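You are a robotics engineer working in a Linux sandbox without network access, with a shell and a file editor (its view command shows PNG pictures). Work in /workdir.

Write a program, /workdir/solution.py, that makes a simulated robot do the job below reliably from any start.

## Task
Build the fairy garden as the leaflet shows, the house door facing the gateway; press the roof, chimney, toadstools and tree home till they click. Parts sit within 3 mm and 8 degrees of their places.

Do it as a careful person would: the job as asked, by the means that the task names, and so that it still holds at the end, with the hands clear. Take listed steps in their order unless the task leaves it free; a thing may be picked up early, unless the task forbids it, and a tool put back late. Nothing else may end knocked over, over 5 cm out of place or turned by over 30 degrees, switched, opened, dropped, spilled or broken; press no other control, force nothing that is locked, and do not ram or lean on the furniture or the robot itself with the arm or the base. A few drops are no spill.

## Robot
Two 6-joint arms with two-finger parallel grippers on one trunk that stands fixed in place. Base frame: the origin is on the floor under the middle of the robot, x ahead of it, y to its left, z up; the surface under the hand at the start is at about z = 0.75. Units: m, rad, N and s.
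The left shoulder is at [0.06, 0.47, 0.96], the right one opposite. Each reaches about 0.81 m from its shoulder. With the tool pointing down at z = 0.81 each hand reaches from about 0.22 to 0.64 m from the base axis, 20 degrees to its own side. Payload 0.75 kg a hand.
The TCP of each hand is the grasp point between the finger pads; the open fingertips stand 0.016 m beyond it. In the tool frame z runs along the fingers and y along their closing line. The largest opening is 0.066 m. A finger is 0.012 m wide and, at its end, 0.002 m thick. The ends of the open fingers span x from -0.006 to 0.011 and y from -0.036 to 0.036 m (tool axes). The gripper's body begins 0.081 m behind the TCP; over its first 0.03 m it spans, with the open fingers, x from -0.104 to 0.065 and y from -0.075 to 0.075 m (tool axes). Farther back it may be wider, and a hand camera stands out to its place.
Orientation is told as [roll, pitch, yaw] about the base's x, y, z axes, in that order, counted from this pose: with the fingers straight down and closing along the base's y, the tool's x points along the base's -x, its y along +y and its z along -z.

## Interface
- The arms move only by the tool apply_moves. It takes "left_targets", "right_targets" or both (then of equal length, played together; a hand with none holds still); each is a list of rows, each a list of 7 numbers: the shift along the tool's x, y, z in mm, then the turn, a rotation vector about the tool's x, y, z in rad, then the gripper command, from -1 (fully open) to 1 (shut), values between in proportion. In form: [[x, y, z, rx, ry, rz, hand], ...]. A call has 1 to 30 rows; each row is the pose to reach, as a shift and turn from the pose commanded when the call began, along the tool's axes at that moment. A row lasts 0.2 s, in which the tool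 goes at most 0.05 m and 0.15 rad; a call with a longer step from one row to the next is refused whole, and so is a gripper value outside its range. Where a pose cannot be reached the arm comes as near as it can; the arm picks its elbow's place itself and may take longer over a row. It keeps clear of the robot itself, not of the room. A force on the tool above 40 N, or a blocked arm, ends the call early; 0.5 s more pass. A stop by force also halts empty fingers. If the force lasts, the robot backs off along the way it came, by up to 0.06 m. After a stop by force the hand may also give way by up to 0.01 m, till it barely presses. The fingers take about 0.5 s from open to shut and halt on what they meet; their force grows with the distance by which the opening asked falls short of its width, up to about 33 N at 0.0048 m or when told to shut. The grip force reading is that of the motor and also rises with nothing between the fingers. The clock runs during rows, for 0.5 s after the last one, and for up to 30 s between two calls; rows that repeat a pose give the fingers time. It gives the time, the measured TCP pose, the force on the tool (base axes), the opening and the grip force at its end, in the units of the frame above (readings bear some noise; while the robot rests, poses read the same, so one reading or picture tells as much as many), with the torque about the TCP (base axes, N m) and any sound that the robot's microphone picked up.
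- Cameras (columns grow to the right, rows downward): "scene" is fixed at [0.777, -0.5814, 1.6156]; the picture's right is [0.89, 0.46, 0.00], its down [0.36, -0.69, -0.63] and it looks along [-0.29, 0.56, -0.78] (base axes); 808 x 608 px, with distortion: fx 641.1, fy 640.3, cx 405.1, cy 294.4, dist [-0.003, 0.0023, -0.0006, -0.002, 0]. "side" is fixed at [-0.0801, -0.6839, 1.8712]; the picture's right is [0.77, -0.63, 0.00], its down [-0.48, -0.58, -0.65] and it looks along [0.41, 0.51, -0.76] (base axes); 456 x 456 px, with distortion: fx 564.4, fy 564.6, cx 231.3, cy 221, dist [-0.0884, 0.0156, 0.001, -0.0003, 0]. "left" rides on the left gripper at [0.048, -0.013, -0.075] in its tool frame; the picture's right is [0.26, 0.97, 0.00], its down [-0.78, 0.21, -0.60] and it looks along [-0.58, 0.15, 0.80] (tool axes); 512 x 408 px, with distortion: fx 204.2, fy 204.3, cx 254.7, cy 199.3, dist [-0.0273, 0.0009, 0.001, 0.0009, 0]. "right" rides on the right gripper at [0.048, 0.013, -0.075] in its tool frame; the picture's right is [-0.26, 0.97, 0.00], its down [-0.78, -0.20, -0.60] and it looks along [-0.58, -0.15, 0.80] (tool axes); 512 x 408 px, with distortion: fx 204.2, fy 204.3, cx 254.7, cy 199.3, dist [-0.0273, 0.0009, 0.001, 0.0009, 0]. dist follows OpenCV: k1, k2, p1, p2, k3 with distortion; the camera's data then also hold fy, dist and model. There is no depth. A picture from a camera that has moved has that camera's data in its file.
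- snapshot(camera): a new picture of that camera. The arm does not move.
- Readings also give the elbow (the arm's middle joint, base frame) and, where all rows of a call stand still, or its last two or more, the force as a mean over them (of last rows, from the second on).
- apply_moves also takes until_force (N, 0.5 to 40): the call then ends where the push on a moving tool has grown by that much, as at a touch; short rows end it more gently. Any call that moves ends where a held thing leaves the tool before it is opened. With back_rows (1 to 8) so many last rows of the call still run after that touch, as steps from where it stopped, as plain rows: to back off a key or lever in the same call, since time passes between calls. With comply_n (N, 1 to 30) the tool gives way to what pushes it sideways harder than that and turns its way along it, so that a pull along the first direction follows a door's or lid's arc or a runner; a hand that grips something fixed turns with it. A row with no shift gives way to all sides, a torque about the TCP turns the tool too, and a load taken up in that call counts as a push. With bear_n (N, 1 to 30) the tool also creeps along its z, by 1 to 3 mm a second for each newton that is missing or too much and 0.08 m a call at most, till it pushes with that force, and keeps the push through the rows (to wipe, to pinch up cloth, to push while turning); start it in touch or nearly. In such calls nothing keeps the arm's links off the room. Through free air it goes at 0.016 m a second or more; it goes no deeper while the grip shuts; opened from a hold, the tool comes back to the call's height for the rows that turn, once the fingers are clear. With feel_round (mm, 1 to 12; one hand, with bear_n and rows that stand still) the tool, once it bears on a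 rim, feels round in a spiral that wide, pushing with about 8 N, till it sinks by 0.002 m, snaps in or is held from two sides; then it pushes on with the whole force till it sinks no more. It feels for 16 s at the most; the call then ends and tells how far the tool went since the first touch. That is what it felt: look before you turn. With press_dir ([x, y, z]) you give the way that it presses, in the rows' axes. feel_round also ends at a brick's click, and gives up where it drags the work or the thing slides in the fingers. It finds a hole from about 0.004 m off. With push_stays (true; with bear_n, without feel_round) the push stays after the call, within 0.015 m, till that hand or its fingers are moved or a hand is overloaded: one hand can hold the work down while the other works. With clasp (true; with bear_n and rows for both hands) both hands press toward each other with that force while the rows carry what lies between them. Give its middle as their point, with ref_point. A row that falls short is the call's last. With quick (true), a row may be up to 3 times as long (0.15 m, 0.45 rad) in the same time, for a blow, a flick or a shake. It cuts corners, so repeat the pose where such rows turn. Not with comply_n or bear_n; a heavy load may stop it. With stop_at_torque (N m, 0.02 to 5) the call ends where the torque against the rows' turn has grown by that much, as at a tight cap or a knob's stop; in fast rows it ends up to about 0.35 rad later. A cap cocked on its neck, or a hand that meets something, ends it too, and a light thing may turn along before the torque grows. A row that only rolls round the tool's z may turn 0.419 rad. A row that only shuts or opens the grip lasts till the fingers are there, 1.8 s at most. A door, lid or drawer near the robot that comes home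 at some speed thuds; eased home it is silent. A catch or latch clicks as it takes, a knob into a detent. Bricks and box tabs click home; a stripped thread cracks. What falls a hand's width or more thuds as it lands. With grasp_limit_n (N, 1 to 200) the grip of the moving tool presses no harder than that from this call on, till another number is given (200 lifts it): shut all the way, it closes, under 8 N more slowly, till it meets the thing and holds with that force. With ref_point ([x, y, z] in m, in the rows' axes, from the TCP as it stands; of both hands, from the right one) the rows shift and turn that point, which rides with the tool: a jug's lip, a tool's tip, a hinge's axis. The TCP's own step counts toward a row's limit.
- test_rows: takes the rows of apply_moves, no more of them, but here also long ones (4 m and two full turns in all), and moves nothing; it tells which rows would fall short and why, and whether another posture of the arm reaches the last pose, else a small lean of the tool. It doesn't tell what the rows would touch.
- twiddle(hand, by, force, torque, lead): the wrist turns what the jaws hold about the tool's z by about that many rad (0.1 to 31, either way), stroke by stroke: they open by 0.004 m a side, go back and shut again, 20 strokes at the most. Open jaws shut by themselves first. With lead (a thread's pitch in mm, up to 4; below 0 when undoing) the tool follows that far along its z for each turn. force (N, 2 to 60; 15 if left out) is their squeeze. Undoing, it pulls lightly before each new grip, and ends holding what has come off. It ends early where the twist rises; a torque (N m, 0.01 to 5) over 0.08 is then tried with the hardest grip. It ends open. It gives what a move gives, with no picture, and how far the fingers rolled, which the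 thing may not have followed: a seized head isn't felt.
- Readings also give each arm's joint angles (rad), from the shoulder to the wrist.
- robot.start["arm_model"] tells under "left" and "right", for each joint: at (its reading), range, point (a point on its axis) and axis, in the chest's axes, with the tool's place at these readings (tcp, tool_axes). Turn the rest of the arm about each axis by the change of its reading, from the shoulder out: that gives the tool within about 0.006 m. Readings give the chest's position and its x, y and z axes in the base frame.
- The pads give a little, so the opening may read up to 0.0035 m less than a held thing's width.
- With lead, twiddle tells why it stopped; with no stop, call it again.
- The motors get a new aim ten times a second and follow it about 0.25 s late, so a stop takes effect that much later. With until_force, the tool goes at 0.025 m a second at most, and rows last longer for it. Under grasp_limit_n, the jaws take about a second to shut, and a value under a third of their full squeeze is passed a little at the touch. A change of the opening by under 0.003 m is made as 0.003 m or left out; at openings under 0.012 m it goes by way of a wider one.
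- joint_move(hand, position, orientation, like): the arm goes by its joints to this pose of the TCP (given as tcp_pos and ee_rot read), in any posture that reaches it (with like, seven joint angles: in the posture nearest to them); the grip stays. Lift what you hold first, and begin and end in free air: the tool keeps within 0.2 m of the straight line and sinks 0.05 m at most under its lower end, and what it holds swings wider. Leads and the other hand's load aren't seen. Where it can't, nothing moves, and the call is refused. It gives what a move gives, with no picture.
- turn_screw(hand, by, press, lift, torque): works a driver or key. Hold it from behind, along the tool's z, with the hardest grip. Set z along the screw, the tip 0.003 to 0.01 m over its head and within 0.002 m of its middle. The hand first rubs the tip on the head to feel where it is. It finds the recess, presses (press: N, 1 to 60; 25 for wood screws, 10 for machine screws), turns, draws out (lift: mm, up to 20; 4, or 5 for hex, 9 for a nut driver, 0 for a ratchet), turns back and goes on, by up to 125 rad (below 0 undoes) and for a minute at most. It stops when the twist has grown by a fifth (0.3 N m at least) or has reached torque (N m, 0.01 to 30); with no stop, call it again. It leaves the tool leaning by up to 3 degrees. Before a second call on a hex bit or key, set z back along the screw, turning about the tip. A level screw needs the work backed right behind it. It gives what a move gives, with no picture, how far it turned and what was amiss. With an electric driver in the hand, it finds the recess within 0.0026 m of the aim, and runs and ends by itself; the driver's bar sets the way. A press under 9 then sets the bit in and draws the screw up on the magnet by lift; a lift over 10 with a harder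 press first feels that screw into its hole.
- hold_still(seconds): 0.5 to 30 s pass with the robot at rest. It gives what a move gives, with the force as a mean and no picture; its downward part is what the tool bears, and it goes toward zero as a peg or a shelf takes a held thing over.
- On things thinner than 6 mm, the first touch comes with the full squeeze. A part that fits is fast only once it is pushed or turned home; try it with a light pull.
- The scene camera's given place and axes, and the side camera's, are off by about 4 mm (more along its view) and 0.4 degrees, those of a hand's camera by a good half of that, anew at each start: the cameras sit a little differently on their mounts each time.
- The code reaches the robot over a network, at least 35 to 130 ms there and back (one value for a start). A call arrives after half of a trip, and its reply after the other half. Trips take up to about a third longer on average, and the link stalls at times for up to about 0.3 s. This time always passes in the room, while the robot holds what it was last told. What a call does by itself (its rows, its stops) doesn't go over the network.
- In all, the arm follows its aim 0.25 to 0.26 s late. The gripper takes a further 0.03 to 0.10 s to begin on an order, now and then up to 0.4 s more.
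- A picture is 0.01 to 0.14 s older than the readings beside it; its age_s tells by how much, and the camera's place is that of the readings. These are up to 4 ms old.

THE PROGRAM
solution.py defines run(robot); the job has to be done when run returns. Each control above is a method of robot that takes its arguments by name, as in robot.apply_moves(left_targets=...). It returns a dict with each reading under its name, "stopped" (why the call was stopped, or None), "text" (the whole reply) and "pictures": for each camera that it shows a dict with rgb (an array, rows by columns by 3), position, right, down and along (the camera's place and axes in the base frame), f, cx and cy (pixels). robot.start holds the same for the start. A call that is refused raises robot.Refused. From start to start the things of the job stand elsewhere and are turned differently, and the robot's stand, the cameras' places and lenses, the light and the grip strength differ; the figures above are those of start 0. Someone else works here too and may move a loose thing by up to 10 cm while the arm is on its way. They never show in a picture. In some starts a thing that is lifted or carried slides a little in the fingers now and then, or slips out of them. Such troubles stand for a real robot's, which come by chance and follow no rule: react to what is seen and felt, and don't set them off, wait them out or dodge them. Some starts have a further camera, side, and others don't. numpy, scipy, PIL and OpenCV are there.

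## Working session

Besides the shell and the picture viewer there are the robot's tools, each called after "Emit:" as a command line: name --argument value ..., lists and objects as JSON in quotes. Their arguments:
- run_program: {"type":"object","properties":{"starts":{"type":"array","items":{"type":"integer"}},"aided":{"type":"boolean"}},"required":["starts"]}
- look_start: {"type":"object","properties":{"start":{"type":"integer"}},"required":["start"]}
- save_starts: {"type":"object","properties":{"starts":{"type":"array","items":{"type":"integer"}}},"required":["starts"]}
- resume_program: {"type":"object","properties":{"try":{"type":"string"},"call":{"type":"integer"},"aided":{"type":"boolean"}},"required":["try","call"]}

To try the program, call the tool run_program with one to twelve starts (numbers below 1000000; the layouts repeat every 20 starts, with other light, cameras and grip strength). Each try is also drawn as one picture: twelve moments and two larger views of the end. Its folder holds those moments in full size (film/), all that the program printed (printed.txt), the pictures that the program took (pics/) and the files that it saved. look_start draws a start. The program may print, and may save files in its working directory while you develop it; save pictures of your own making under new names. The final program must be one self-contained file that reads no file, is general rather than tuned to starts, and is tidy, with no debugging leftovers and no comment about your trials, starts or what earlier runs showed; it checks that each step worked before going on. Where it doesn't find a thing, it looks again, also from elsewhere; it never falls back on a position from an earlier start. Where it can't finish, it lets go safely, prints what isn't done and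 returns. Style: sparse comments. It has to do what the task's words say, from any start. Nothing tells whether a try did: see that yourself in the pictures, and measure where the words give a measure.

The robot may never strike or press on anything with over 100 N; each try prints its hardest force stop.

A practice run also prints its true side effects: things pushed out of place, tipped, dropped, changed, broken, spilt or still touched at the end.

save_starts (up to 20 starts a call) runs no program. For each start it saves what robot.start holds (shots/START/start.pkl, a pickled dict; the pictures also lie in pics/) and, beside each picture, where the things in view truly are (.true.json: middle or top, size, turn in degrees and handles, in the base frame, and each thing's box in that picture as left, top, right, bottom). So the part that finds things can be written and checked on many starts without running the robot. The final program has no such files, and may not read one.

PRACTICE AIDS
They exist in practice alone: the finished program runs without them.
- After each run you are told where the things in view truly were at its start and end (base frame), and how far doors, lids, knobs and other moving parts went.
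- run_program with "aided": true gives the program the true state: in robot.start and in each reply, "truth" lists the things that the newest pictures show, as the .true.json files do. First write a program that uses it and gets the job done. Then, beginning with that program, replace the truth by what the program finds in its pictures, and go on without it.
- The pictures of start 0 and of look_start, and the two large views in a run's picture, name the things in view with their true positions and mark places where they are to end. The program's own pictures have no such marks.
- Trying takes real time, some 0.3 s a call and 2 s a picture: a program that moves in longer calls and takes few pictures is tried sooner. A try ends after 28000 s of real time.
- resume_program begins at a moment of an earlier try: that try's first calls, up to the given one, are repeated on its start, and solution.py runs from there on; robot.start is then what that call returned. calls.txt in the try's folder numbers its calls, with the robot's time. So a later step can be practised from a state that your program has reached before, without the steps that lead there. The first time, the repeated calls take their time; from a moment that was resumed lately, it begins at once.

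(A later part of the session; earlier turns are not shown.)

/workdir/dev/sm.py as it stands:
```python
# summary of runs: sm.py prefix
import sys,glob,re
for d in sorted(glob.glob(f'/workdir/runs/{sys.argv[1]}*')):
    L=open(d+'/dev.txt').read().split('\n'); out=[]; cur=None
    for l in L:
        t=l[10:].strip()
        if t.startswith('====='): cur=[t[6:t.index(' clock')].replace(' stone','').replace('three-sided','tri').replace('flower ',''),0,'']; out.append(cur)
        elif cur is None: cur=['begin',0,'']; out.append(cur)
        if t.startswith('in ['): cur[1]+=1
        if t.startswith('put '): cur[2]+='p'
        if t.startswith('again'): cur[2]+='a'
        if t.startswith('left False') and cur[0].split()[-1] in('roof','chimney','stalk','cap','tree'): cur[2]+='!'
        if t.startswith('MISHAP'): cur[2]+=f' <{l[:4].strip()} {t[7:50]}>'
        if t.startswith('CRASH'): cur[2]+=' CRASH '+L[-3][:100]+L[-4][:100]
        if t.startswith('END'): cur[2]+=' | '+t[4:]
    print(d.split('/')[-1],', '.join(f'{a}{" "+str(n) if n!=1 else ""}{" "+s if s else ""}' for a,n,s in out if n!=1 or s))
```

```bash
cd /workdir && ls runs/028_start65 | grep -v state_ ; python dev/sm.py 028 | cut -c1-1100; cat dev/ok.py; cat dev/mv.py
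```

```text
calls.txt
dev.txt
extra.pkl
film
film.png
fits.pkl
log.pkl
pics
printed.txt
solution.py
028_start65 begin 0 p, house 3 a, short stalk pp, gateway  | clock 1214.70 cpu 135 MB 317
028_start66 begin 0 pp, round p, square 2, roof 2, chimney 2, tall stalk 10, short stalk p, fence 1 2, fence 2 0  <858 stopped in row 6 (left hand): the held thin> <917 out of reach> <933 the fence 2 has moved> <967 the fence 2 can't be gripped>, gateway  | clock 1596.10 cpu 274 MB 516
028_start67 begin 0 ppp, house pa, gateway  | clock 1154.30 cpu 109 MB 319
028_start71 begin 0 p, house  <219 the door isn't to be seen> <242 the door isn't to be seen>, tall stalk 2 p, tree p, gateway  | clock 1237.10 cpu 143 MB 319
028_start73 begin 0  <41 the square stone has moved>pppp, tri 0  <262 the three-sided stone isn't where it was> <335 the three-sided stone can't be gripped> <348 the three-sided stone isn't where it was> <431 the three-sided stone isn't where it was>, short stalk 3 p, tree p, fence 3 0  <981 stopped in row 20 (left hand): the held thi> <1043 the fence 3 isn't to be seen> <1184 the fence 3 can't be gripped> <1203 stopped in row 5 (left hand): the force on >, gateway 0  <1210 the gateway has moved> <1217 the gateway has moved> <1224 the gateway has moved> <1231 the gateway has moved> | clock 2440.80 cpu 651 MB 518
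028_start75 begin 0 p <72 stopped in row 6 (left hand): the held thin>, house  <235 the door isn't to be seen>p, chimney 2 p, tall stalk 5 p, short stalk  <544 the short stalk isn't where it was>p, tree p, fence 1 2, fence 2 3, gateway  | clock 1472.40 cpu 171 MB 318
028_start76 begin 0 pppp, round 2, roof 2 !!, short stalk 2, pot 0  <623 the flower pot can't be gripped> <630 the flower pot can't be gripped> <637 the flower pot can't be gripped> <644 the flower pot can't be gripped>, tree 2, fence 2 2, gateway  | clock 1220.80 cpu 108 MB 318
028_start77 begin 0 pp, house 2  <281 the house doesn't sit right>, chimney 3 pp, tall stalk p, short stalk  <610 the short stalk can't be gripped>pp, gateway  | clock 1576.90 cpu 175 MB 381
028_start78 begin 0 ppp, house 2, roof 7, chimney p, short stalk p, tree p, gateway  | clock 1285.30 cpu 120 MB 319
028_start79 begin 0 pppp, house 6, chimney p, short stalk 0  <560 the short stalk can't be gripped> <573 the short stalk can't be gripped> <586 the short stalk can't be gripped> <599 the short stalk can't be gripped>, gateway 2  | clock 1294.90 cpu 161 MB 395
# truth check of each run's end state (last known truth of every thing): ok.py prefix
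from job import *
import glob
H=dict(zip([s[0] for s in STEPS],[.779,.779,.779,.798,.837,.861,.799,.79,.83,.811,.79,.817,.79,.79,.79,.808]))
for d in sorted(glob.glob(f'/workdir/runs/{sys.argv[1]}*')):
    s,L=load(d.split('/')[-1]); print(d[-11:],[k for k in L[-1]['r'].get('truth',[{}])[0]]); break
# jumps of things in the truth log: mv.py run [name filter] [first last]
from job import *
s,L=load(sys.argv[1]); f=sys.argv[2] if len(sys.argv)>2 else ''; a,b=(int(sys.argv[3]),int(sys.argv[4])) if len(sys.argv)>4 else (0,1e9); last={}
for i,c in enumerate(L):
    for t in c['r'].get('truth') or []:
        n=t['name']
        if f not in n or 'fence' in n: continue
        p=np.array(t['centre'])*1000
        if n in last and a<=i<=b and (norm(p-last[n][0])>2.5 or abs(t['tilt']-last[n][1])>4): print(i,n,p.round(),'yaw',t['yaw'],'tilt',t['tilt'],'moved',(p-last[n][0]).round())
        if n not in last or norm(p-last[n][0])>2.5 or abs(t['tilt']-last[n][1])>4: last[n]=(p,t['tilt'])
```

```bash
cd /workdir && awk '/===== house/,/===== roof/' runs/028_start75/dev.txt | cut -c1-190; echo; awk '/===== house/,/===== roof/' runs/028_start77/dev.txt | cut -c1-190; python dev/mv.py 028_start75 "pot house" | head -30; cat dev/fv.py
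```

```text
 223 p55  ===== house clock 330.30 cpu 47
 226 p56  study house 1.54/3 0.29/27
 229 p57  door 0 0.00 0.00
 231 p58  door 300 0.98 0.00
 233 p59  door 10 1.08 0.98
 235 p60  door 40 1.14 1.08
 235 p60  MISHAP the door isn't to be seen
 242 p61  study house 1.53/3 0.36/29
 245 p62  door 310 0.00 0.00
 247 p63  door 300 2.50 0.00
 247 p63  direct house left inf left inf 0.0 right 1.2 0.1
 247 p63    via right 4.02 1.72 [540.0 -90.0 750.0]
 249 p64    aim 0.72 [-0.4 2.7 -0.2]
 257 p64  pick house right tilt 44.57 off [0.7 0.1 0.6 -1.8 0.4 6.9] width 45.80 46.00
 264 p64  put house [1.0 1.0 3.0 6.7 -5.4 3.2] [-5.8 -3.9 5.6]
 269 p65  study house 1.56/3 0.42/32
 272 p66  door 130 7.97 2.54
 272 p66  direct house right 0.20 left inf 0.0 right 0.1 0.1
 274 p67    aim 0.62 [-0.1 -0.7 -0.4]
 282 p67  pick house right tilt 20.05 off [-0.1 1.5 0.1 -5.1 4.6 -0.7] width 46.00 46.00
 287 p69    regain 1.00 0.99 1.00 0.98 1.00 [0.9 0.3 -0.7 -10.5 45.4 -11.4]
 287 p69    in hand 0.68 [0.6 0.2 -1.0 -3.0 17.5 -0.6] [0.0 0.0 0.0]
 294 p71    regain 0.90 0.94 0.94 0.88 0.92 [-0.3 0.1 -5.1 -25.4 21.7 -6.6]
 294 p71    in hand 0.68 [-0.2 -0.1 -4.4 -2.3 4.4 -1.1] [0.0 0.0 0.0]
 296 p71    at [0.0 0.0] [-1.3 -0.1 -0.5 11.7 25.1 3.2] | true-est [0.6 1.0 1.5] yaw -28 tilt 1 z 30.0
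 299 p71    in [-0.6 0.0 1.6 13.0 22.4 -0.4] [1.2 -0.2 0.6]
 300 p71    press 4 2.67 [1.7 1.9 7.5] False
 306 p73    left False 0.69 [-0.1 -1.0 -0.2 -13.5 10.5 1.9] | true-est [0.0 0.4 0.0] yaw -28 tilt 0 z 21.0
 306 p73  ===== roof clock 471.80 cpu 58

 227 p56  ===== house clock 353.30 cpu 44
 230 p57  study house 1.14/6
 232 p58  study house 1.14/1
 234 p59  study house 1.13/1 0.96/2 0.53/254
 236 p60  study house 1.18/2
 238 p61  door 50 0.68 0.00
 240 p62  door 50 0.63 -0.70
 243 p63  door 60 4.57 -0.17
 243 p63  direct house right 0.01 left inf 0.1 right 0.0 0.0
 245 p64    aim 0.77 [-0.6 -0.2 0.7]
 253 p64  pick house right tilt 2.17 off [-0.1 0.2 -0.3 -3.8 -5.1 -8.4] width 46.50 46.00
 258 p66    in hand 0.81 [-0.8 -0.3 -1.3 -4.1 -14.6 -13.0] [0.0 0.0 0.0]
 264 p68    in hand 0.75 [-1.4 0.5 -2.4 -9.6 -19.1 -14.9] [0.0 0.0 0.0]
 267 p68    at [0.0 0.0] [0.7 0.4 1.9 7.2 -10.0 3.0] | true-est [-0.6 -0.3 0.1] yaw 8 tilt 2 z 31.0
 270 p68    in [0.3 0.2 1.3 6.8 -9.4 3.1] [0.1 -0.2 0.6]
 271 p68    press 4 1.22 [1.7 2.6 5.1] False
 277 p70    left False 0.84 [-0.4 -0.2 -0.6 9.9 2.1 87.4] | true-est [0.0 0.4 0.0] yaw 10 tilt 0 z 21.0
 281 p72    left False 0.80 [-0.5 -0.6 -0.1 5.0 11.4 80.6] | true-est [0.0 0.4 0.0] yaw 10 tilt 0 z 21.0
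 281 p72  MISHAP the house doesn't sit right
 291 p73  study house -0.18/414 -0.39/355 -0.44/381
 293 p74  study house -0.29/416 -0.44/361 -0.48/392
 295 p75  study house 0.51/256 -0.05/270 -0.44/375
 297 p76  study house -0.04/335 -0.32/341 -0.55/343
 297 p76  rummage house 1.57 [390.4 -49.8 796.9] 0.74 1.55 [390.2 -49.7 796.9] 0.85 0.43 [496.6 221.5 796.7] 115.24
 299 p77  door 80 10.66 7.05
 299 p77  direct house right 0.00 left 0.1 0.1 right 0.0 0.0
 301 p78    aim 0.83 [2.4 -0.5 1.8]
 309 p78  pick house right tilt 0.76 off [-0.7 0.2 -0.8 -2.0 -0.3 -1.6] width 44.90 46.00
 314 p80    in hand 0.73 [-1.3 -0.7 -0.0 -1.2 2.2 1.0] [0.0 0.0 0.0]
 321 p82    in hand 0.70 [-0.3 -0.9 -0.2 -0.8 0.6 1.4] [0.0 0.0 0.0]
 323 p82    at [0.0 0.0] [1.7 1.8 3.0 11.3 -6.6 -3.7] | true-est [-0.4 -0.1 1.0] yaw -18 tilt 1 z 34.0
 326 p82    in [0.5 0.6 3.1 10.2 -5.5 -3.3] [0.0 0.3 1.0]
 327 p82    press 4 3.93 [-0.5 -0.7 3.8] False
 333 p84    left False 0.82 [-0.5 -0.2 -0.6 8.7 1.3 -12.6] | true-est [0.0 0.4 0.0] yaw -19 tilt 0 z 21.0
 333 p84  ===== roof clock 545.30 cpu 99
257 pot house [ 734. -256.  792.] yaw 81.0 tilt 1 moved [-1. -2. 15.]
258 pot house [541. -92. 802.] yaw 178.0 tilt 0 moved [-193.  164.   10.]
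259 pot house [541. -92. 783.] yaw 178.0 tilt 0 moved [  0.   0. -19.]
260 pot house [539. -92. 780.] yaw 178.0 tilt 0 moved [-2.  0. -3.]
261 pot house [539. -92. 777.] yaw 178.0 tilt 0 moved [ 0.  0. -3.]
281 pot house [540. -89. 777.] yaw 178.0 tilt 0 moved [1. 3. 0.]
282 pot house [538. -91. 795.] yaw 178.0 tilt 1 moved [-2. -2. 18.]
283 pot house [413.  37. 832.] yaw -115.0 tilt 1 moved [-125.  128.   37.]
288 pot house [413.  37. 824.] yaw -115.0 tilt 1 moved [ 0.  0. -8.]
289 pot house [413.  36. 821.] yaw -115.0 tilt 1 moved [ 0. -1. -3.]
291 pot house [413.  36. 816.] yaw -115.0 tilt 1 moved [ 0.  0. -5.]
294 pot house [411.  36. 811.] yaw -115.0 tilt 1 moved [-2.  0. -5.]
295 pot house [412.  36. 808.] yaw -115.0 tilt 1 moved [ 1.  0. -3.]
297 pot house [412.  37. 804.] yaw -115.0 tilt 1 moved [ 0.  1. -4.]
298 pot house [412.  36. 801.] yaw -115.0 tilt 1 moved [ 0. -1. -3.]
299 pot house [412.  36. 798.] yaw -115.0 tilt 0 moved [ 0.  0. -3.]
# sheet of logged fits: fv.py run first last [names]
from src import *
run,a,b=sys.argv[1],int(sys.argv[2]),int(sys.argv[3]); only=sys.argv[4].split(',') if len(sys.argv)>4 and sys.argv[4] else None; size=int(sys.argv[5]) if len(sys.argv)>5 else 250
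SH={'saucer':SAUCER,'rack':RACK,'block':BLOCK.shape,'leaflet':LEAFLET,**{n:k.shape for n,k,*_ in STEPS}}
names=[n for n in pics(run) if n[:3]!='000']; ims=[]
for name,views,start,pose,score,count,sur in pickle.load(open(f'/workdir/runs/{run}/fits.pkl','rb')):
    for n,P in views:
        if a<=n<=b and (name in only if only else name!='saucer'):
            ims.append(overlay(View(picture(run,names[n-1]),P),[(SH[name],pose)],size,text=f'p{n} {name[:9]} {score:.2f} n{count} s{sur:.1f}'))
print(len(ims)); save('a',grid(ims[:30],min(len(ims),1500//size)))
```

```bash
cd /workdir && export OMP_NUM_THREADS=1 && python dev/fv.py 028_start75 56 73 house 250 && cp v/a.png v/b.png && python dev/fv.py 028_start77 57 84 house 250
```

```text
42
27
```

View /workdir/v/b.png

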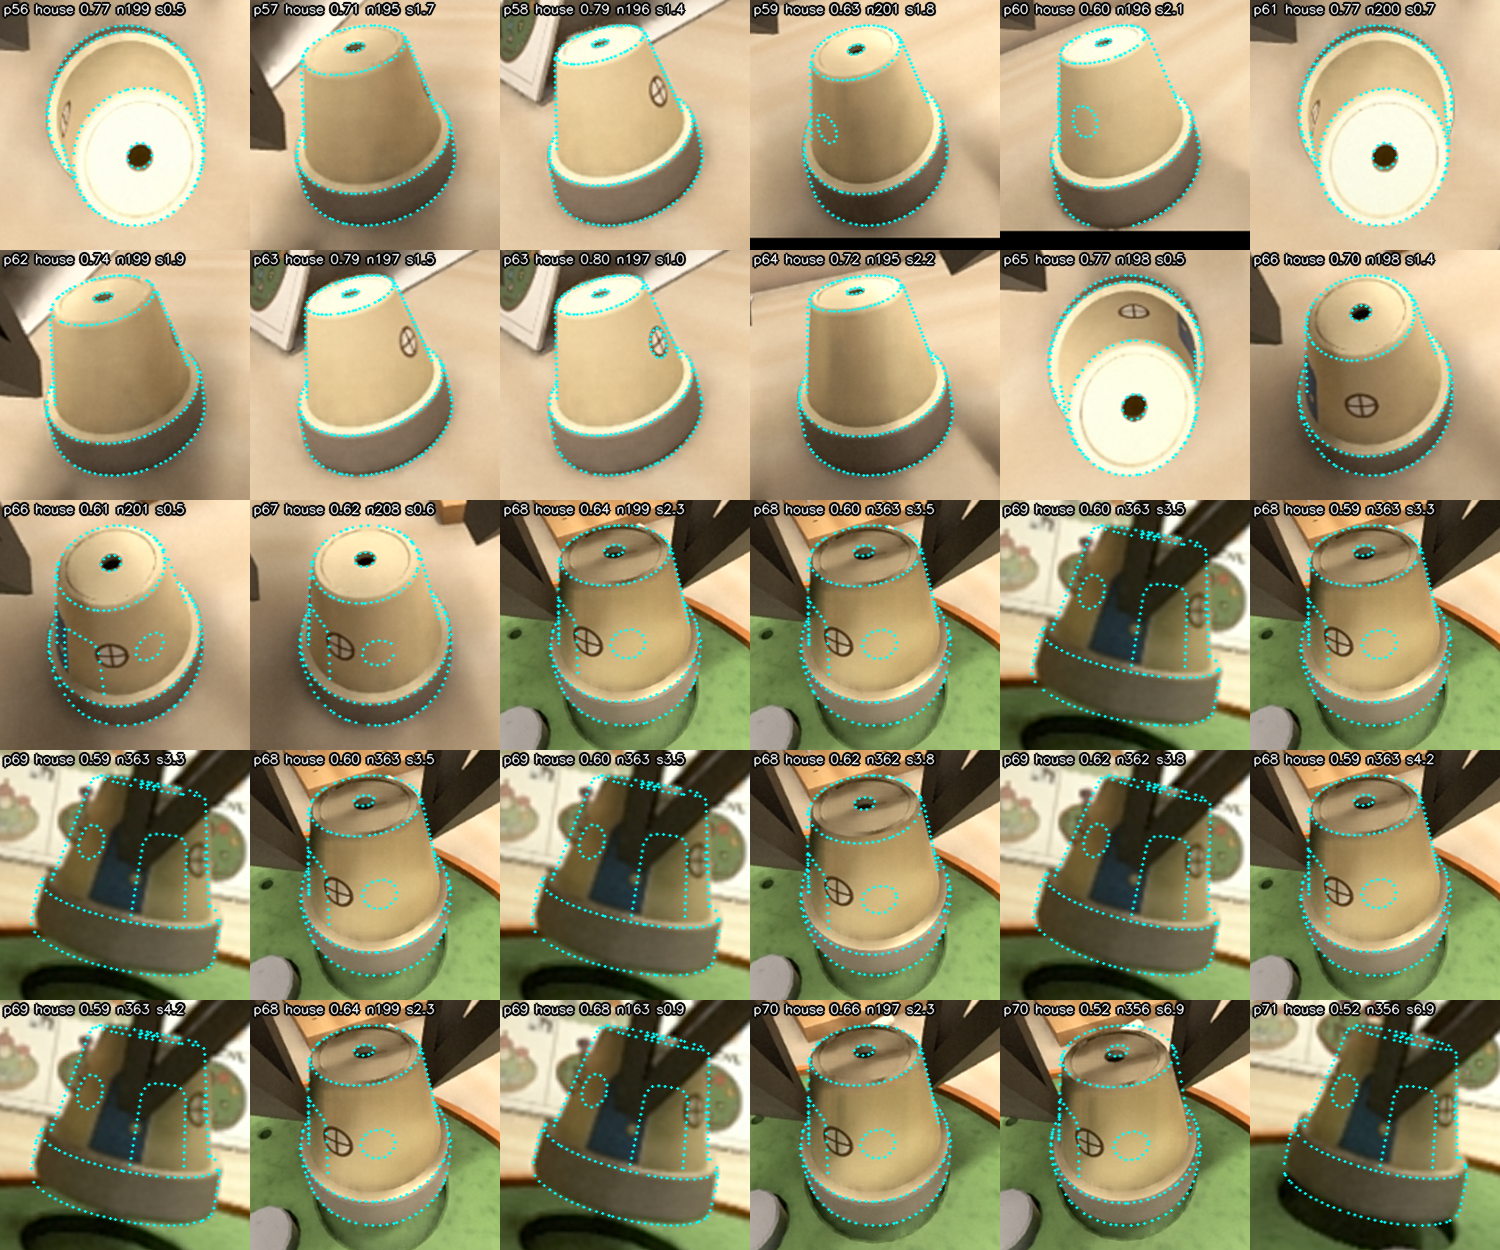

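View /workdir/v/a.png

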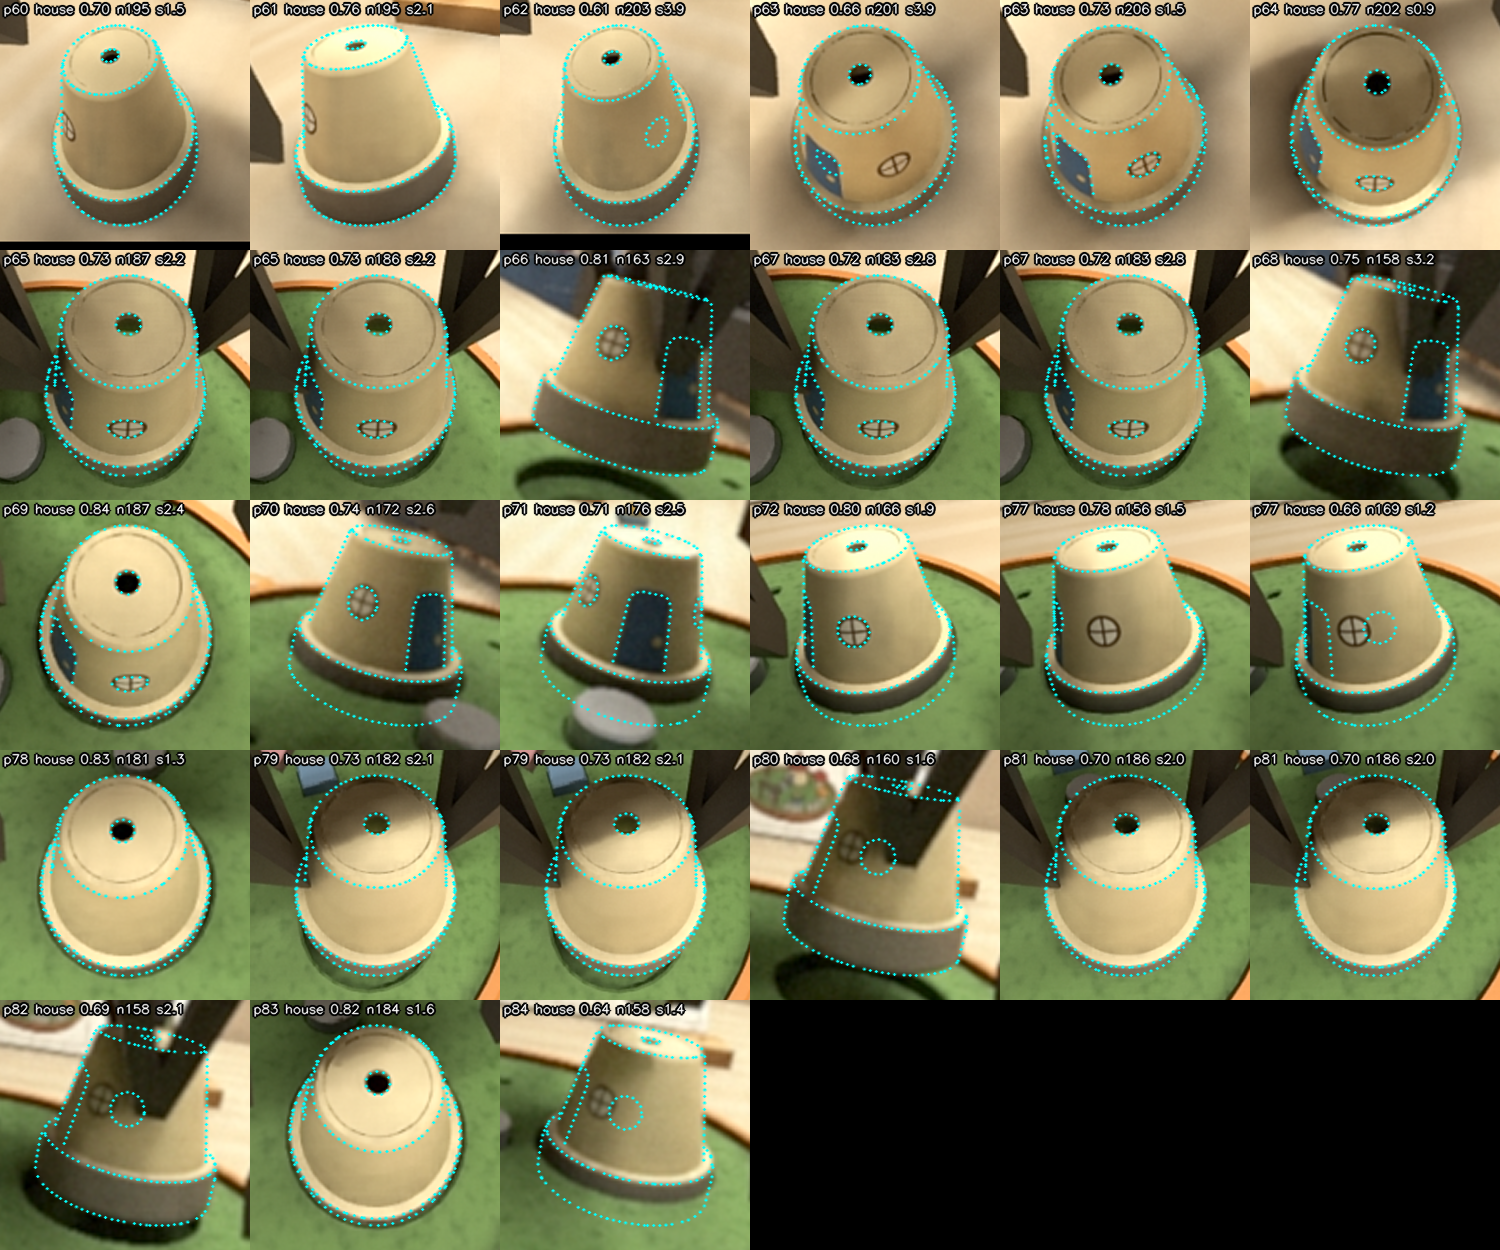

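```bash
cd /workdir && awk '/===== flower/,/===== tree/' runs/028_start76/dev.txt | cut -c1-170 | head -12; echo; awk '/===== short/,/===== red/' runs/028_start79/dev.txt | cut -c1-170| head -30; grep -n "short" runs/028_start79/dev.txt | head -12 | cut -c1-170; python dev/mv.py 028_start79 "short stalk"; echo;  awk '/===== fence 2/,/===== fence 3/' runs/028_start66/dev.txt | cut -c1-170 | grep -v found | head -50
```

```text
 620 p131 ===== flower pot clock 889.00 cpu 83
 623 p132 study flower pot 1.58/2 1.50/3 0.60/23
 623 p132 direct flower pot left inf left inf 0.0 right inf 0.0
 623 p132   wedged left inf [0.0 0.0 0.0 0.0 0.0 0.0] None None
 623 p132   via left inf inf None
 623 p132 rake left inf [-1.0 -0.3 0.0] [19.0 5.1 12.7]
 623 p132 MISHAP the flower pot can't be gripped
 630 p133 study flower pot 1.59/1 1.49/1 0.56/28
 630 p133 direct flower pot left inf left inf 0.0 right inf 0.0
 630 p133   wedged left inf [0.0 0.0 0.0 0.0 0.0 0.0] None None
 630 p133   via left inf inf None
 630 p133 rake left inf [-1.0 -0.3 0.0] [19.0 5.1 12.8]

 547 p116 ===== short stalk clock 780.10 cpu 79
 550 p117 study short stalk 0.67/229 0.58/127 0.56/83
 552 p118 study short stalk 0.89/317 0.53/10 0.36/78
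 554 p119 study short stalk 0.75/8 0.52/27 0.17/65
 556 p120 study short stalk 0.75/62 0.59/132 0.58/88
 556 p120 rummage short stalk 0.88 [738.8 15.5 759.8] 80.23 0.81 [740.2 -82.5 758.8] 88.05 0.78 [740.8 -85.2 759.1] 63.83
 556 p120   ends 0.01 0.46 0.45
 558 p121   ends 0.09 0.52 0.44
 560 p122   ends 0.14 0.48 0.43
 560 p122 direct short stalk left inf left inf 0.2 right inf 0.0
 560 p122   wedged left inf [0.0 0.0 0.0 0.0 0.0 0.0] None None
 560 p122   via left inf inf None
 560 p122 rake left inf [-1.0 0.0 0.0] [10.3 -0.0 4.2]
 560 p122 MISHAP the short stalk can't be gripped
 567 p123 study short stalk 0.81/9 0.54/115 0.44/24
 569 p124 study short stalk 0.83/226 0.77/112 0.49/187
 571 p125 study short stalk 0.90/227 0.87/212 0.64/142
 573 p126 study short stalk 0.87/17 0.45/259 0.44/276
 573 p126 rummage short stalk 0.93 [735.4 28.6 760.0] 90.85 0.92 [731.0 243.8 758.1] 83.67 0.88 [735.5 37.3 761.4] 110.53
 573 p126   ends 0.14 0.47 0.43
 573 p126 direct short stalk left inf left inf 0.2 right inf 0.0
 573 p126   wedged left inf [0.0 0.0 0.0 0.0 0.0 0.0] None None
 573 p126   via left inf inf None
 573 p126 rake left inf [-1.0 0.0 0.0] [13.0 0.0 6.9]
 573 p126 MISHAP the short stalk can't be gripped
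 580 p127 study short stalk 0.73/109 0.59/73 0.58/29
 582 p128 study short stalk 0.60/130 0.51/178 0.42/40
 584 p129 study short stalk 0.76/5 0.66/176 0.62/125
 586 p130 study short stalk 0.88/108 0.81/101 0.73/180
 586 p130 rummage short stalk 0.97 [737.0 20.1 758.3] 81.96 0.93 [737.0 20.1 758.3] 81.96 0.80 [735.1 108.2 757.7] 80.14
14:  36 p16  found short stalk 0.92 [738.3 -93.2 757.6] 90.24 0.91
15:  39 p17  study short stalk 0.84/7 0.61/46 0.50/31
16:  41 p18  study short stalk 0.85/12 0.83/241 0.70/184
17:  43 p19  study short stalk 0.42/38 0.18/79 0.15/100
18:  45 p20  study short stalk 0.97/104 0.95/109 0.21/178
19:  45 p20  rummage short stalk 0.89 [737.9 -74.3 755.6] 69.54 0.85 [737.9 42.8 755.4] 78.30 0.70 [731.8 103.9 759.8] 67.32
54: 157 p35     # left hand out of reach, approached as far as the arm can row 17 (row 17: the arm would meet the robot's body; short by 0.004 m and 0.0 rad)
178: 547 p116 ===== short stalk clock 780.10 cpu 79
179: 550 p117 study short stalk 0.67/229 0.58/127 0.56/83
180: 552 p118 study short stalk 0.89/317 0.53/10 0.36/78
181: 554 p119 study short stalk 0.75/8 0.52/27 0.17/65
182: 556 p120 study short stalk 0.75/62 0.59/132 0.58/88
156 short stalk [228. -35. 757.] yaw 20.0 tilt 90 moved [-147.  -53.    0.]

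 845 p176 ===== fence 2 clock 1151.80 cpu 105
 845 p176 direct fence 2 left 0.34 left 0.0 0.2 right inf 0.0
 848 p177   aim 0.58 [1.0 -0.5 -2.3]
 856 p177 pick fence 2 left tilt 19.82 off [0.3 -1.0 0.2 2.0 0.6 -1.8] width 4.00 5.60
 858 p177 STOP stopped in row 6 (left hand): the held thing left the tool; the commanded pose is now the measured one
 858 p177    # heard thud
 858 p177 MISHAP stopped in row 6 (left hand): the held thing left the tool; the commanded pose is now the measured one
 897 p193 rummage fence 2 1.16 [725.8 -138.5 780.5] 89.08 1.16 [725.8 -126.8 766.7] 107.41 1.16 [732.6 -142.1 766.0] 122.56
 899 p194 study fence 2 0.56/104 0.55/181 0.46/225
 901 p195 study fence 2 0.55/303 0.53/198 0.52/123
 903 p196 study fence 2 0.57/83 0.54/41 0.41/37
 905 p197 study fence 2 0.50/83 0.45/115 0.43/35
 905 p197 rummage fence 2 1.23 [728.3 -153.4 768.3] 89.20 1.08 [724.0 16.7 764.8] 91.76 1.03 [721.7 98.8 765.7] 68.96
 907 p198 study fence 2 0.55/198 0.50/38 0.49/29
 909 p199 study fence 2 0.58/205 0.55/114 0.54/81
 911 p200 study fence 2 0.53/26 0.48/36 0.41/34
 913 p201 study fence 2 0.56/88 0.55/25 0.54/132
 913 p201 rummage fence 2 1.33 [719.3 -173.8 773.7] 90.09 1.12 [724.0 3.5 764.4] 102.57 1.02 [729.4 50.3 766.0] 72.88
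 913 p201 direct fence 2 left inf left inf 0.2 right inf 0.0
 913 p201   wedged left inf [0.0 0.0 0.0 0.0 0.0 0.0] None None
 913 p201   via left inf inf None
 913 p201 rake right 2.72 [-0.5 -0.9 0.0] [5.1 8.9 15.5]
 915 p202   aim 0.64 [-6.2 -2.0 -1.2]
 917 p202 MISHAP out of reach
 924 p203 study fence 2 0.52/134 0.49/164 0.42/58
 926 p204 study fence 2 0.57/164 0.57/242 0.57/125
 928 p205 study fence 2 0.56/39 0.53/45 0.42/62
 930 p206 study fence 2 0.51/49 0.49/74 0.46/127
 930 p206 rummage fence 2 1.39 [725.6 -157.7 769.8] 75.30 1.06 [728.1 -53.6 767.2] 89.73 0.74 [724.9 60.5 769.1] 89.63
 930 p206 direct fence 2 left inf left inf 0.2 right inf 0.0
 930 p206   wedged left inf [0.0 0.0 0.0 0.0 0.0 0.0] None None
 930 p206   via left inf inf None
 930 p206 rake right 2.87 [-0.7 -0.7 0.0] [5.3 5.3 19.5]
 933 p207 MISHAP the fence 2 has moved
 941 p208 study fence 2 0.49/98 0.49/130 0.44/42
 943 p209 study fence 2 0.63/134 0.59/222 0.55/77
 945 p210 study fence 2 0.53/31 0.53/42 0.50/31
 947 p211 study fence 2 0.59/34 0.52/130 0.46/68
 947 p211 rummage fence 2 1.22 [724.7 -153.1 771.0] 75.72 1.13 [726.6 -80.2 768.9] 103.89 0.68 [730.9 59.9 764.0] 47.03
 947 p211 direct fence 2 left inf left inf 0.2 right inf 0.0
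 947 p211   wedged left inf [0.0 0.0 0.0 0.0 0.0 0.0] None None
 947 p211   via left inf inf None
 947 p211 rake right 3.29 [-0.5 -0.9 0.0] [5.4 9.4 16.9]
 949 p212   aim 0.71 [6.7 0.1 1.4]
 960 p213 study fence 2 0.54/89 0.25/138
 962 p214 study fence 2 0.60/80
 965 p215 study fence 2 0.60/58 0.57/38 0.53/39
 967 p216 study fence 2 0.55/129 0.54/124 0.53/60
 967 p216 rummage fence 2 1.01 [740.5 -142.2 762.3] 152.16 0.31 [596.3 -188.7 774.4] 35.50 0.14 [758.1 -80.3 754.5] 92.47
 967 p216 direct fence 2 left inf left inf 0.2 right inf 0.0
```

```bash
cd /workdir && cat src/g_find.py dev/replay.py
```

```text
# ---------------------------------------------------------------- finding things

CELL = 0.0025
FLOOR = box(np.arange(0.2, 0.86, CELL), np.arange(-0.62, 0.6, CELL), [TABLE]).reshape(264, -1, 3)
CHROMA = np.array([[1 / 3, 1 / 3, 1 / 3], [1, -1, 0], [0, -1, 1]], np.float32)


def shifts(reach, step):
    span = np.arange(-reach, reach + step / 2, step)
    return box(span, span, [0])


def yawed(spot, rest, step, full=2 * np.pi):
    return frame(about(Z, np.arange(0, full - 1e-6, step)), spot) @ rest


def bare(view, others):
    """Where, in every fourth row and column of the picture, nothing known hides the table."""
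    size = view.image[2::4, 2::4].shape[:2]
    ground = view.ground(np.argwhere(np.ones(size))[:, ::-1] * 4 + 1.5, TABLE)
    hidden = [screened(view.eye, ground, screens).reshape(size) for screens in (view.screens, others)]
    return (np.all((ground >= FLOOR[0, 0] - 0.01) & (ground <= FLOOR[-1, -1] + 0.01), 1).reshape(size)
            & (cv2.dilate(hidden[0].astype(np.uint8), np.ones((5, 5))) == 0) & ~hidden[1])


def tinted(view, clear):
    """Each pixel's colour relative to the bare table round it."""
    logs = np.log(cv2.GaussianBlur(view.image, (0, 0), 0.7) + 6) @ CHROMA.T
    coarse = logs[2::4, 2::4]
    table = np.median(coarse[clear], 0) if clear.any() else coarse.mean((0, 1))
    for sigma in (20, 12, 7):
        weight = (clear * np.exp(-0.5 * norm((coarse - table) / (0.04 * sigma, 0.07, 0.1)) ** 2))[..., None]
        sums = cv2.GaussianBlur(np.dstack([coarse * weight, weight]).astype(np.float32), (0, 0), sigma)
        table = (sums[..., :3] + 0.01 * table) / (sums[..., 3:] + 0.01)
    return logs - cv2.resize(table.astype(np.float32), logs.shape[1::-1])


def likeness(tints, colours):
    """How surely each tint is one of the colours, rather than the table in light or shade."""
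    def near(colour, scatter):
        return np.exp(-0.5 * np.sum(((tints - np.float32(colour)) / np.float32(scatter)) ** 2, -1))

    own = sum(near(colour, np.array([0.4, 0.07, 0.09]) + 0.2 * norm(np.array(colour[1:]))) for colour in colours)
    return own / (own + 0.15 + 12 * near((0, 0, 0), (0.1, 0.03, 0.04)) + 3 * near((-0.4, 0.03, -0.05), (0.3, 0.05, 0.07)))


def disc(radius):
    kernel = cv2.getStructuringElement(cv2.MORPH_ELLIPSE, (2 * round(radius / CELL) + 1,) * 2)
    return kernel / kernel.sum()


def peaks(score, count, apart):
    score, found = score.copy(), []
    while len(found) < count and score.max() > 0.06:
        found.append(np.unravel_index(score.argmax(), score.shape))
        score[norm(FLOOR - FLOOR[found[-1]]) < apart] = 0
    return found


def sharpness(view, points):
    """About how many pixels a millimetre of the table spans there."""
    sight = view.eye - points
    return sight[..., 2] / norm(sight) ** 2 * view.focal[0] * MM


def unglared(view, pixels):
    return np.interp(view.read(cv2.blur(view.image[..., 1], (15, 15)), pixels), (225, 252), (1, 0.45))


def scan(shape, poses, views, others, moves, paints=None):
    """Each pose's best shift by the edges, and by the paint that lies inside the outline but not outside; best first."""
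    found = []
    for pose in poses:
        score = np.zeros(len(moves))
        for k, view in enumerate(views):
            pixels, normals, flow, _, outer = view.outline(shape, pose, others, 130)
            pixels = pixels + np.moveaxis(flow[..., :3] @ moves.T, 2, 0)
            score += view.match(pixels, normals) / len(views)
            for depth in (-3.5, -1.5, 1.5, 3.5) if paints else ():
                seen = view.read(paints[k], pixels[:, outer] + depth * normals[outer])
                score -= np.sign(depth) * seen.sum(1) / max(outer.sum(), 15) / (4 * len(views))
        found.append((score.max(), shifted(pose, moves[score.argmax()])))
    return sorted(found, key=lambda option: -option[0])


class Survey:
    """Some views, and a chart of the colours on the table, and on the supports that stand on it, put together from them."""

    def __init__(self, views, others=(), height=0.01, supports=()):
        self.views, self.tints, self.floor, total, weights = views, {}, FLOOR, 0, 1e-4
        if supports:
            tops = Room([place(pose, shape.solids[0]) for shape, pose in supports]).sunk(FLOOR)
            self.floor = FLOOR + tops[..., :1] * MM * Z
        for view in views:
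            clear = bare(view, others)
            self.tints[view] = tinted(view, clear & bare(view, supports) if supports else clear)
            pixels = view.project(self.floor + height * Z)
            clear = view.read(cv2.resize(np.float32(clear), view.image.shape[1::-1]) > 0.5, pixels)
            weight = (sharpness(view, FLOOR) * unglared(view, pixels)) ** 4 * view.inside(pixels) * clear
            total, weights = total + view.read(self.tints[view], pixels) * weight[..., None], weights + weight
        self.chart = (total / weights[..., None]).astype(np.float32)

    def best(self, spot, radius, others, count=1):
        """The views that show the spot best."""
        points = spot + lathe((radius, 0.005), (radius / 2, 0.02), sides=8)

        def worth(view):
            pixels = view.project(points)
            shown = (view.inside(pixels) & ~screened(view.eye, points, view.screens)) * (1 - 0.5 * screened(view.eye, points, others))
            return shown.mean() ** 3 * sharpness(view, spot) * unglared(view, pixels).mean()

        return sorted(self.views, key=worth, reverse=True)[:count]

    def evidence(self, colours, others):
        evidence = likeness(self.chart, colours)
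        for shape, pose in others:
            hull = cv2.convexHull(np.int32((place(pose, shape.corners) - FLOOR[0, 0])[:, 1::-1] / CELL + 0.5).copy())
            cv2.fillConvexPoly(evidence, hull, 0)
            cv2.polylines(evidence, [hull], True, 0, 2)
        return evidence

    def rectangles(self, colours, size, others, count, askew=np.pi / 2):
        """Poses of the rectangles of this size that the colours fill best."""
        evidence, yaws, scores = np.minimum(self.evidence(colours, others), 0.3), np.arange(-askew, askew, 0.05), []
        cells = shifts(CELL * 98, CELL).reshape(197, 197, 3)
        for rot in about(Z, yaws):
            beyond = (np.abs(cells @ rot)[..., :2] - np.array(size) / 2).max(-1)
            inner, ring = beyond < 0, np.abs(beyond - 0.022) < 0.01
            scores.append(cv2.filter2D(evidence, -1, inner / inner.sum() - ring / ring.sum()))
        return [frame(about(Z, yaws[np.argmax(scores, 0)[cell]]), FLOOR[cell]) for cell in peaks(np.max(scores, 0), count, 0.05)]

    def clutter(self, others):
        """Boxes round the large things that aren't part of the kit."""
        mask = np.uint8(self.evidence([WOOD, GLOSSY_WOOD, BROWN, GREY, PINK], others) > 0.5)
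        for operation, radius in ((cv2.MORPH_CLOSE, 0.012), (cv2.MORPH_OPEN, 0.042), (cv2.MORPH_DILATE, 0.006)):
            mask = cv2.morphologyEx(mask, operation, np.uint8(disc(radius) > 0))
        outlines = (cv2.boxPoints(cv2.minAreaRect(contour))[:, ::-1] * CELL + FLOOR[0, 0, :2]
                    for contour in cv2.findContours(mask, cv2.RETR_EXTERNAL, cv2.CHAIN_APPROX_NONE)[0])
        return [Shape([np.vstack([level(outline / MM, 0), level(outline / MM, 110)])]) for outline in outlines]

    def rate(self, kind, pose, view, others, reach):
        """The pose fitted to one view, and how well it explains it; what is hidden there counts for little."""
        shape, paints = kind.shape, [likeness(self.tints[view], kind.colours)]
        basis = spread((0.002, 0.002, 0.001), (0.02, 0.02, 0.1 if kind.period(pose) else 0), shape.middle @ pose[:3, :3].T)
        fit = track(shape, scan(shape, [pose], [view], others, shifts(reach, 0.002), paints)[0][1], basis, [view], others)
        score = scan(shape, [fit.pose], [view], others, shifts(0.001, 0.001), paints)[0][0]
        shown = min(1, fit.count / max(1, len(shape.outline(place(inverse(pose), view.eye)[0], 2 / view.focal[0], shape.detail)[0])))
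        return fit.pose, shown * (score + fit.score) + (1 - shown) * 0.5

    def blobs(self, kind, others, count):
        """Spots where the kind's colours stand out, and how much of them there is round about."""
        thick, reach = np.sort(np.ptp(kind.shape.corners, axis=0))[1] / 2, kind.shape.radius + 0.008
        evidence = self.evidence(kind.colours, others)
        inner, near, far = (cv2.filter2D(evidence, -1, disc(radius)) for radius in (thick, reach, reach + 0.012))
        share = (reach / (reach + 0.012)) ** 2
        around = (far - share * near) / (1 - share)
        score = (inner - 1.5 * around) * (FLOOR[..., 1] > -0.52)
        return [(self.floor[cell], around[cell]) for cell in peaks(score, count, max(0.025, 1.2 * thick))]

    def find(self, kind, others, count=5, askew=False, also=()):
        """For a few spots, the best pose there of a part of this kind, at rest or else askew, with its rating; best first."""
        shape, found = kind.shape, []
        step, moves = min(0.26, 0.006 / shape.radius), shifts(min(shape.radius * 0.7, 0.03), 0.002)
        for spot, around in self.blobs(kind, others, count) + [(self.floor[norm(FLOOR - spot) == norm(FLOOR - spot).min()][0], 0)
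                                                               for spot in also]:
            views, options = self.best(spot, shape.radius, others, 2 + askew), []
            paints = [likeness(self.tints[views[0]], kind.colours)]
            first, *scans = (scan(shape, yawed(spot, rest, step, kind.period(rest) or step), views[:1], others, moves, paints)
                             for rest in kind.rests + (kind.postures if askew else []))
            for _, pose in first[:3] + sorted((each[0] for each in scans), key=lambda option: -option[0])[:6]:
                if askew:
                    pose = seek(shape, pose, spread(4 * MM, 0.13, pose[:3, :3] @ shape.middle), views, others).pose
                rated = [self.rate(kind, pose, view, others, 0.008 * (view is not views[0] or askew)) for view in views]
                pose = pose if askew else rated[0][0]
                sunk = max((other.depth(place(inverse(at) @ pose, shape.corners)).max() for other, at in others), default=0)
                upset = abs(pose[2, 2] - kind.rests[0][2, 2]) > 0.5 and not askew
                rating = np.average([rating for _, rating in rated], weights=(2, 1, 1)[:len(rated)])
                options.append((rating - np.clip(sunk / MM - 5, 0, 10) / 10 - 0.2 * upset - max(around - 0.05, 0), pose))
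            found.append(max(options, key=lambda option: option[0]))
        return sorted(found, key=lambda option: -option[0])


def find_saucer(views, garden):
    """Fits the garden to the round patch of green: the fit, and the view in which it was made."""
    survey = Survey(views, height=LAWN * MM)
    for cell in peaks(cv2.filter2D(likeness(survey.chart, [GRASS]), -1, disc(0.12)) * (FLOOR[..., 0] < 0.72), 1, 0):
        view, = survey.best(FLOOR[cell], 0.1, ())
        found = scan(garden, yawed(FLOOR[cell], np.eye(4), 0.07), [view], (), shifts(0.03, 0.003))
        basis = spread((0.004, 0.004, 0.006), (0.04, 0.04, 0.03), LAWN * MM * Z)
        return max((seek(garden, pose, basis, [view]) for _, pose in found[:5]), key=lambda fit: fit.score), view
    return None, None


def find_rack(survey, others):
    fits = []
    for pose in survey.rectangles([WOOD, GLOSSY_WOOD, BROWN], (0.23, 0.17), others, 4):
        views = survey.best(pose[:3, 3], 0.1, others, 2)
        poses = pose @ frame(about(Z, np.add.outer((0, np.pi), np.arange(-0.06, 0.07, 0.03)).ravel()))
        pose = scan(FULL_RACK, poses, views, others, shifts(0.014, 0.002))[0][1]
        fits.append(seek(FULL_RACK, pose, spread((0.002, 0.002, 0.001), (0, 0, 0.02)), views, others))
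    return max(fits, key=lambda fit: fit.score, default=None)


def find_leaflet(survey, others):
    """Fits the leaflet to the strip of paper along its foot."""
    fits = []
    for pose in survey.rectangles([GREY, CREAM], (0.02, 0.42), others, 4, 0.6):
        views = survey.best(pose[:3, 3] + 0.1 * (X + Z), 0.12, others, 3)
        poses = pose @ frame(about(Z, np.arange(-0.04, 0.05, 0.02)), -0.015 * X)
        pose = scan(LEAFLET, poses, views, others, shifts(0.03, 0.003) * (0.4, 1, 1))[0][1]
        fits.append(seek(LEAFLET, pose, spread((0.002, 0.003, 0), (0, 0, 0.01)), views, others))
    return max(fits, key=lambda fit: fit.score, default=None)
# feeds the recorded survey pictures to the survey code
from job import *
def fake(run):
    s,lg=load(run); names=[n for n in pics(run) if n[4:] in HANDS and n[:3]!='000']
    class R:
        start=s; Refused=Exception
        def snapshot(self,camera):
            p=picture(run,names.pop(0)); a=B.arms[camera]; a.q=solve(camera,camera_pose(p)@inverse(a.mount)); o=B.other(a); o.q=PARKED[o.hand]; return {'pictures':{camera:p}}
    B=Builder(R())
    B.park=lambda a:None
    for a in B.arms.values(): a.swing=lambda *k:None; a.q=PARKED[a.hand]
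    return B
if __name__=='__main__':
    t=time.time(); B=fake(sys.argv[1]); B.survey(); print(time.time()-t)
    for name,kind,base,seat,*_ in STEPS:
        if base=='saucer':
            t=time.time(); B.saucer.settle(frame(B.saucer.pose[:3,:3],BAY))
            try: B.plan(B.named[name],B.saucer.pose@seat)
            except Mishap as m: print(m)
            print('    t',round(time.time()-t,1))
```

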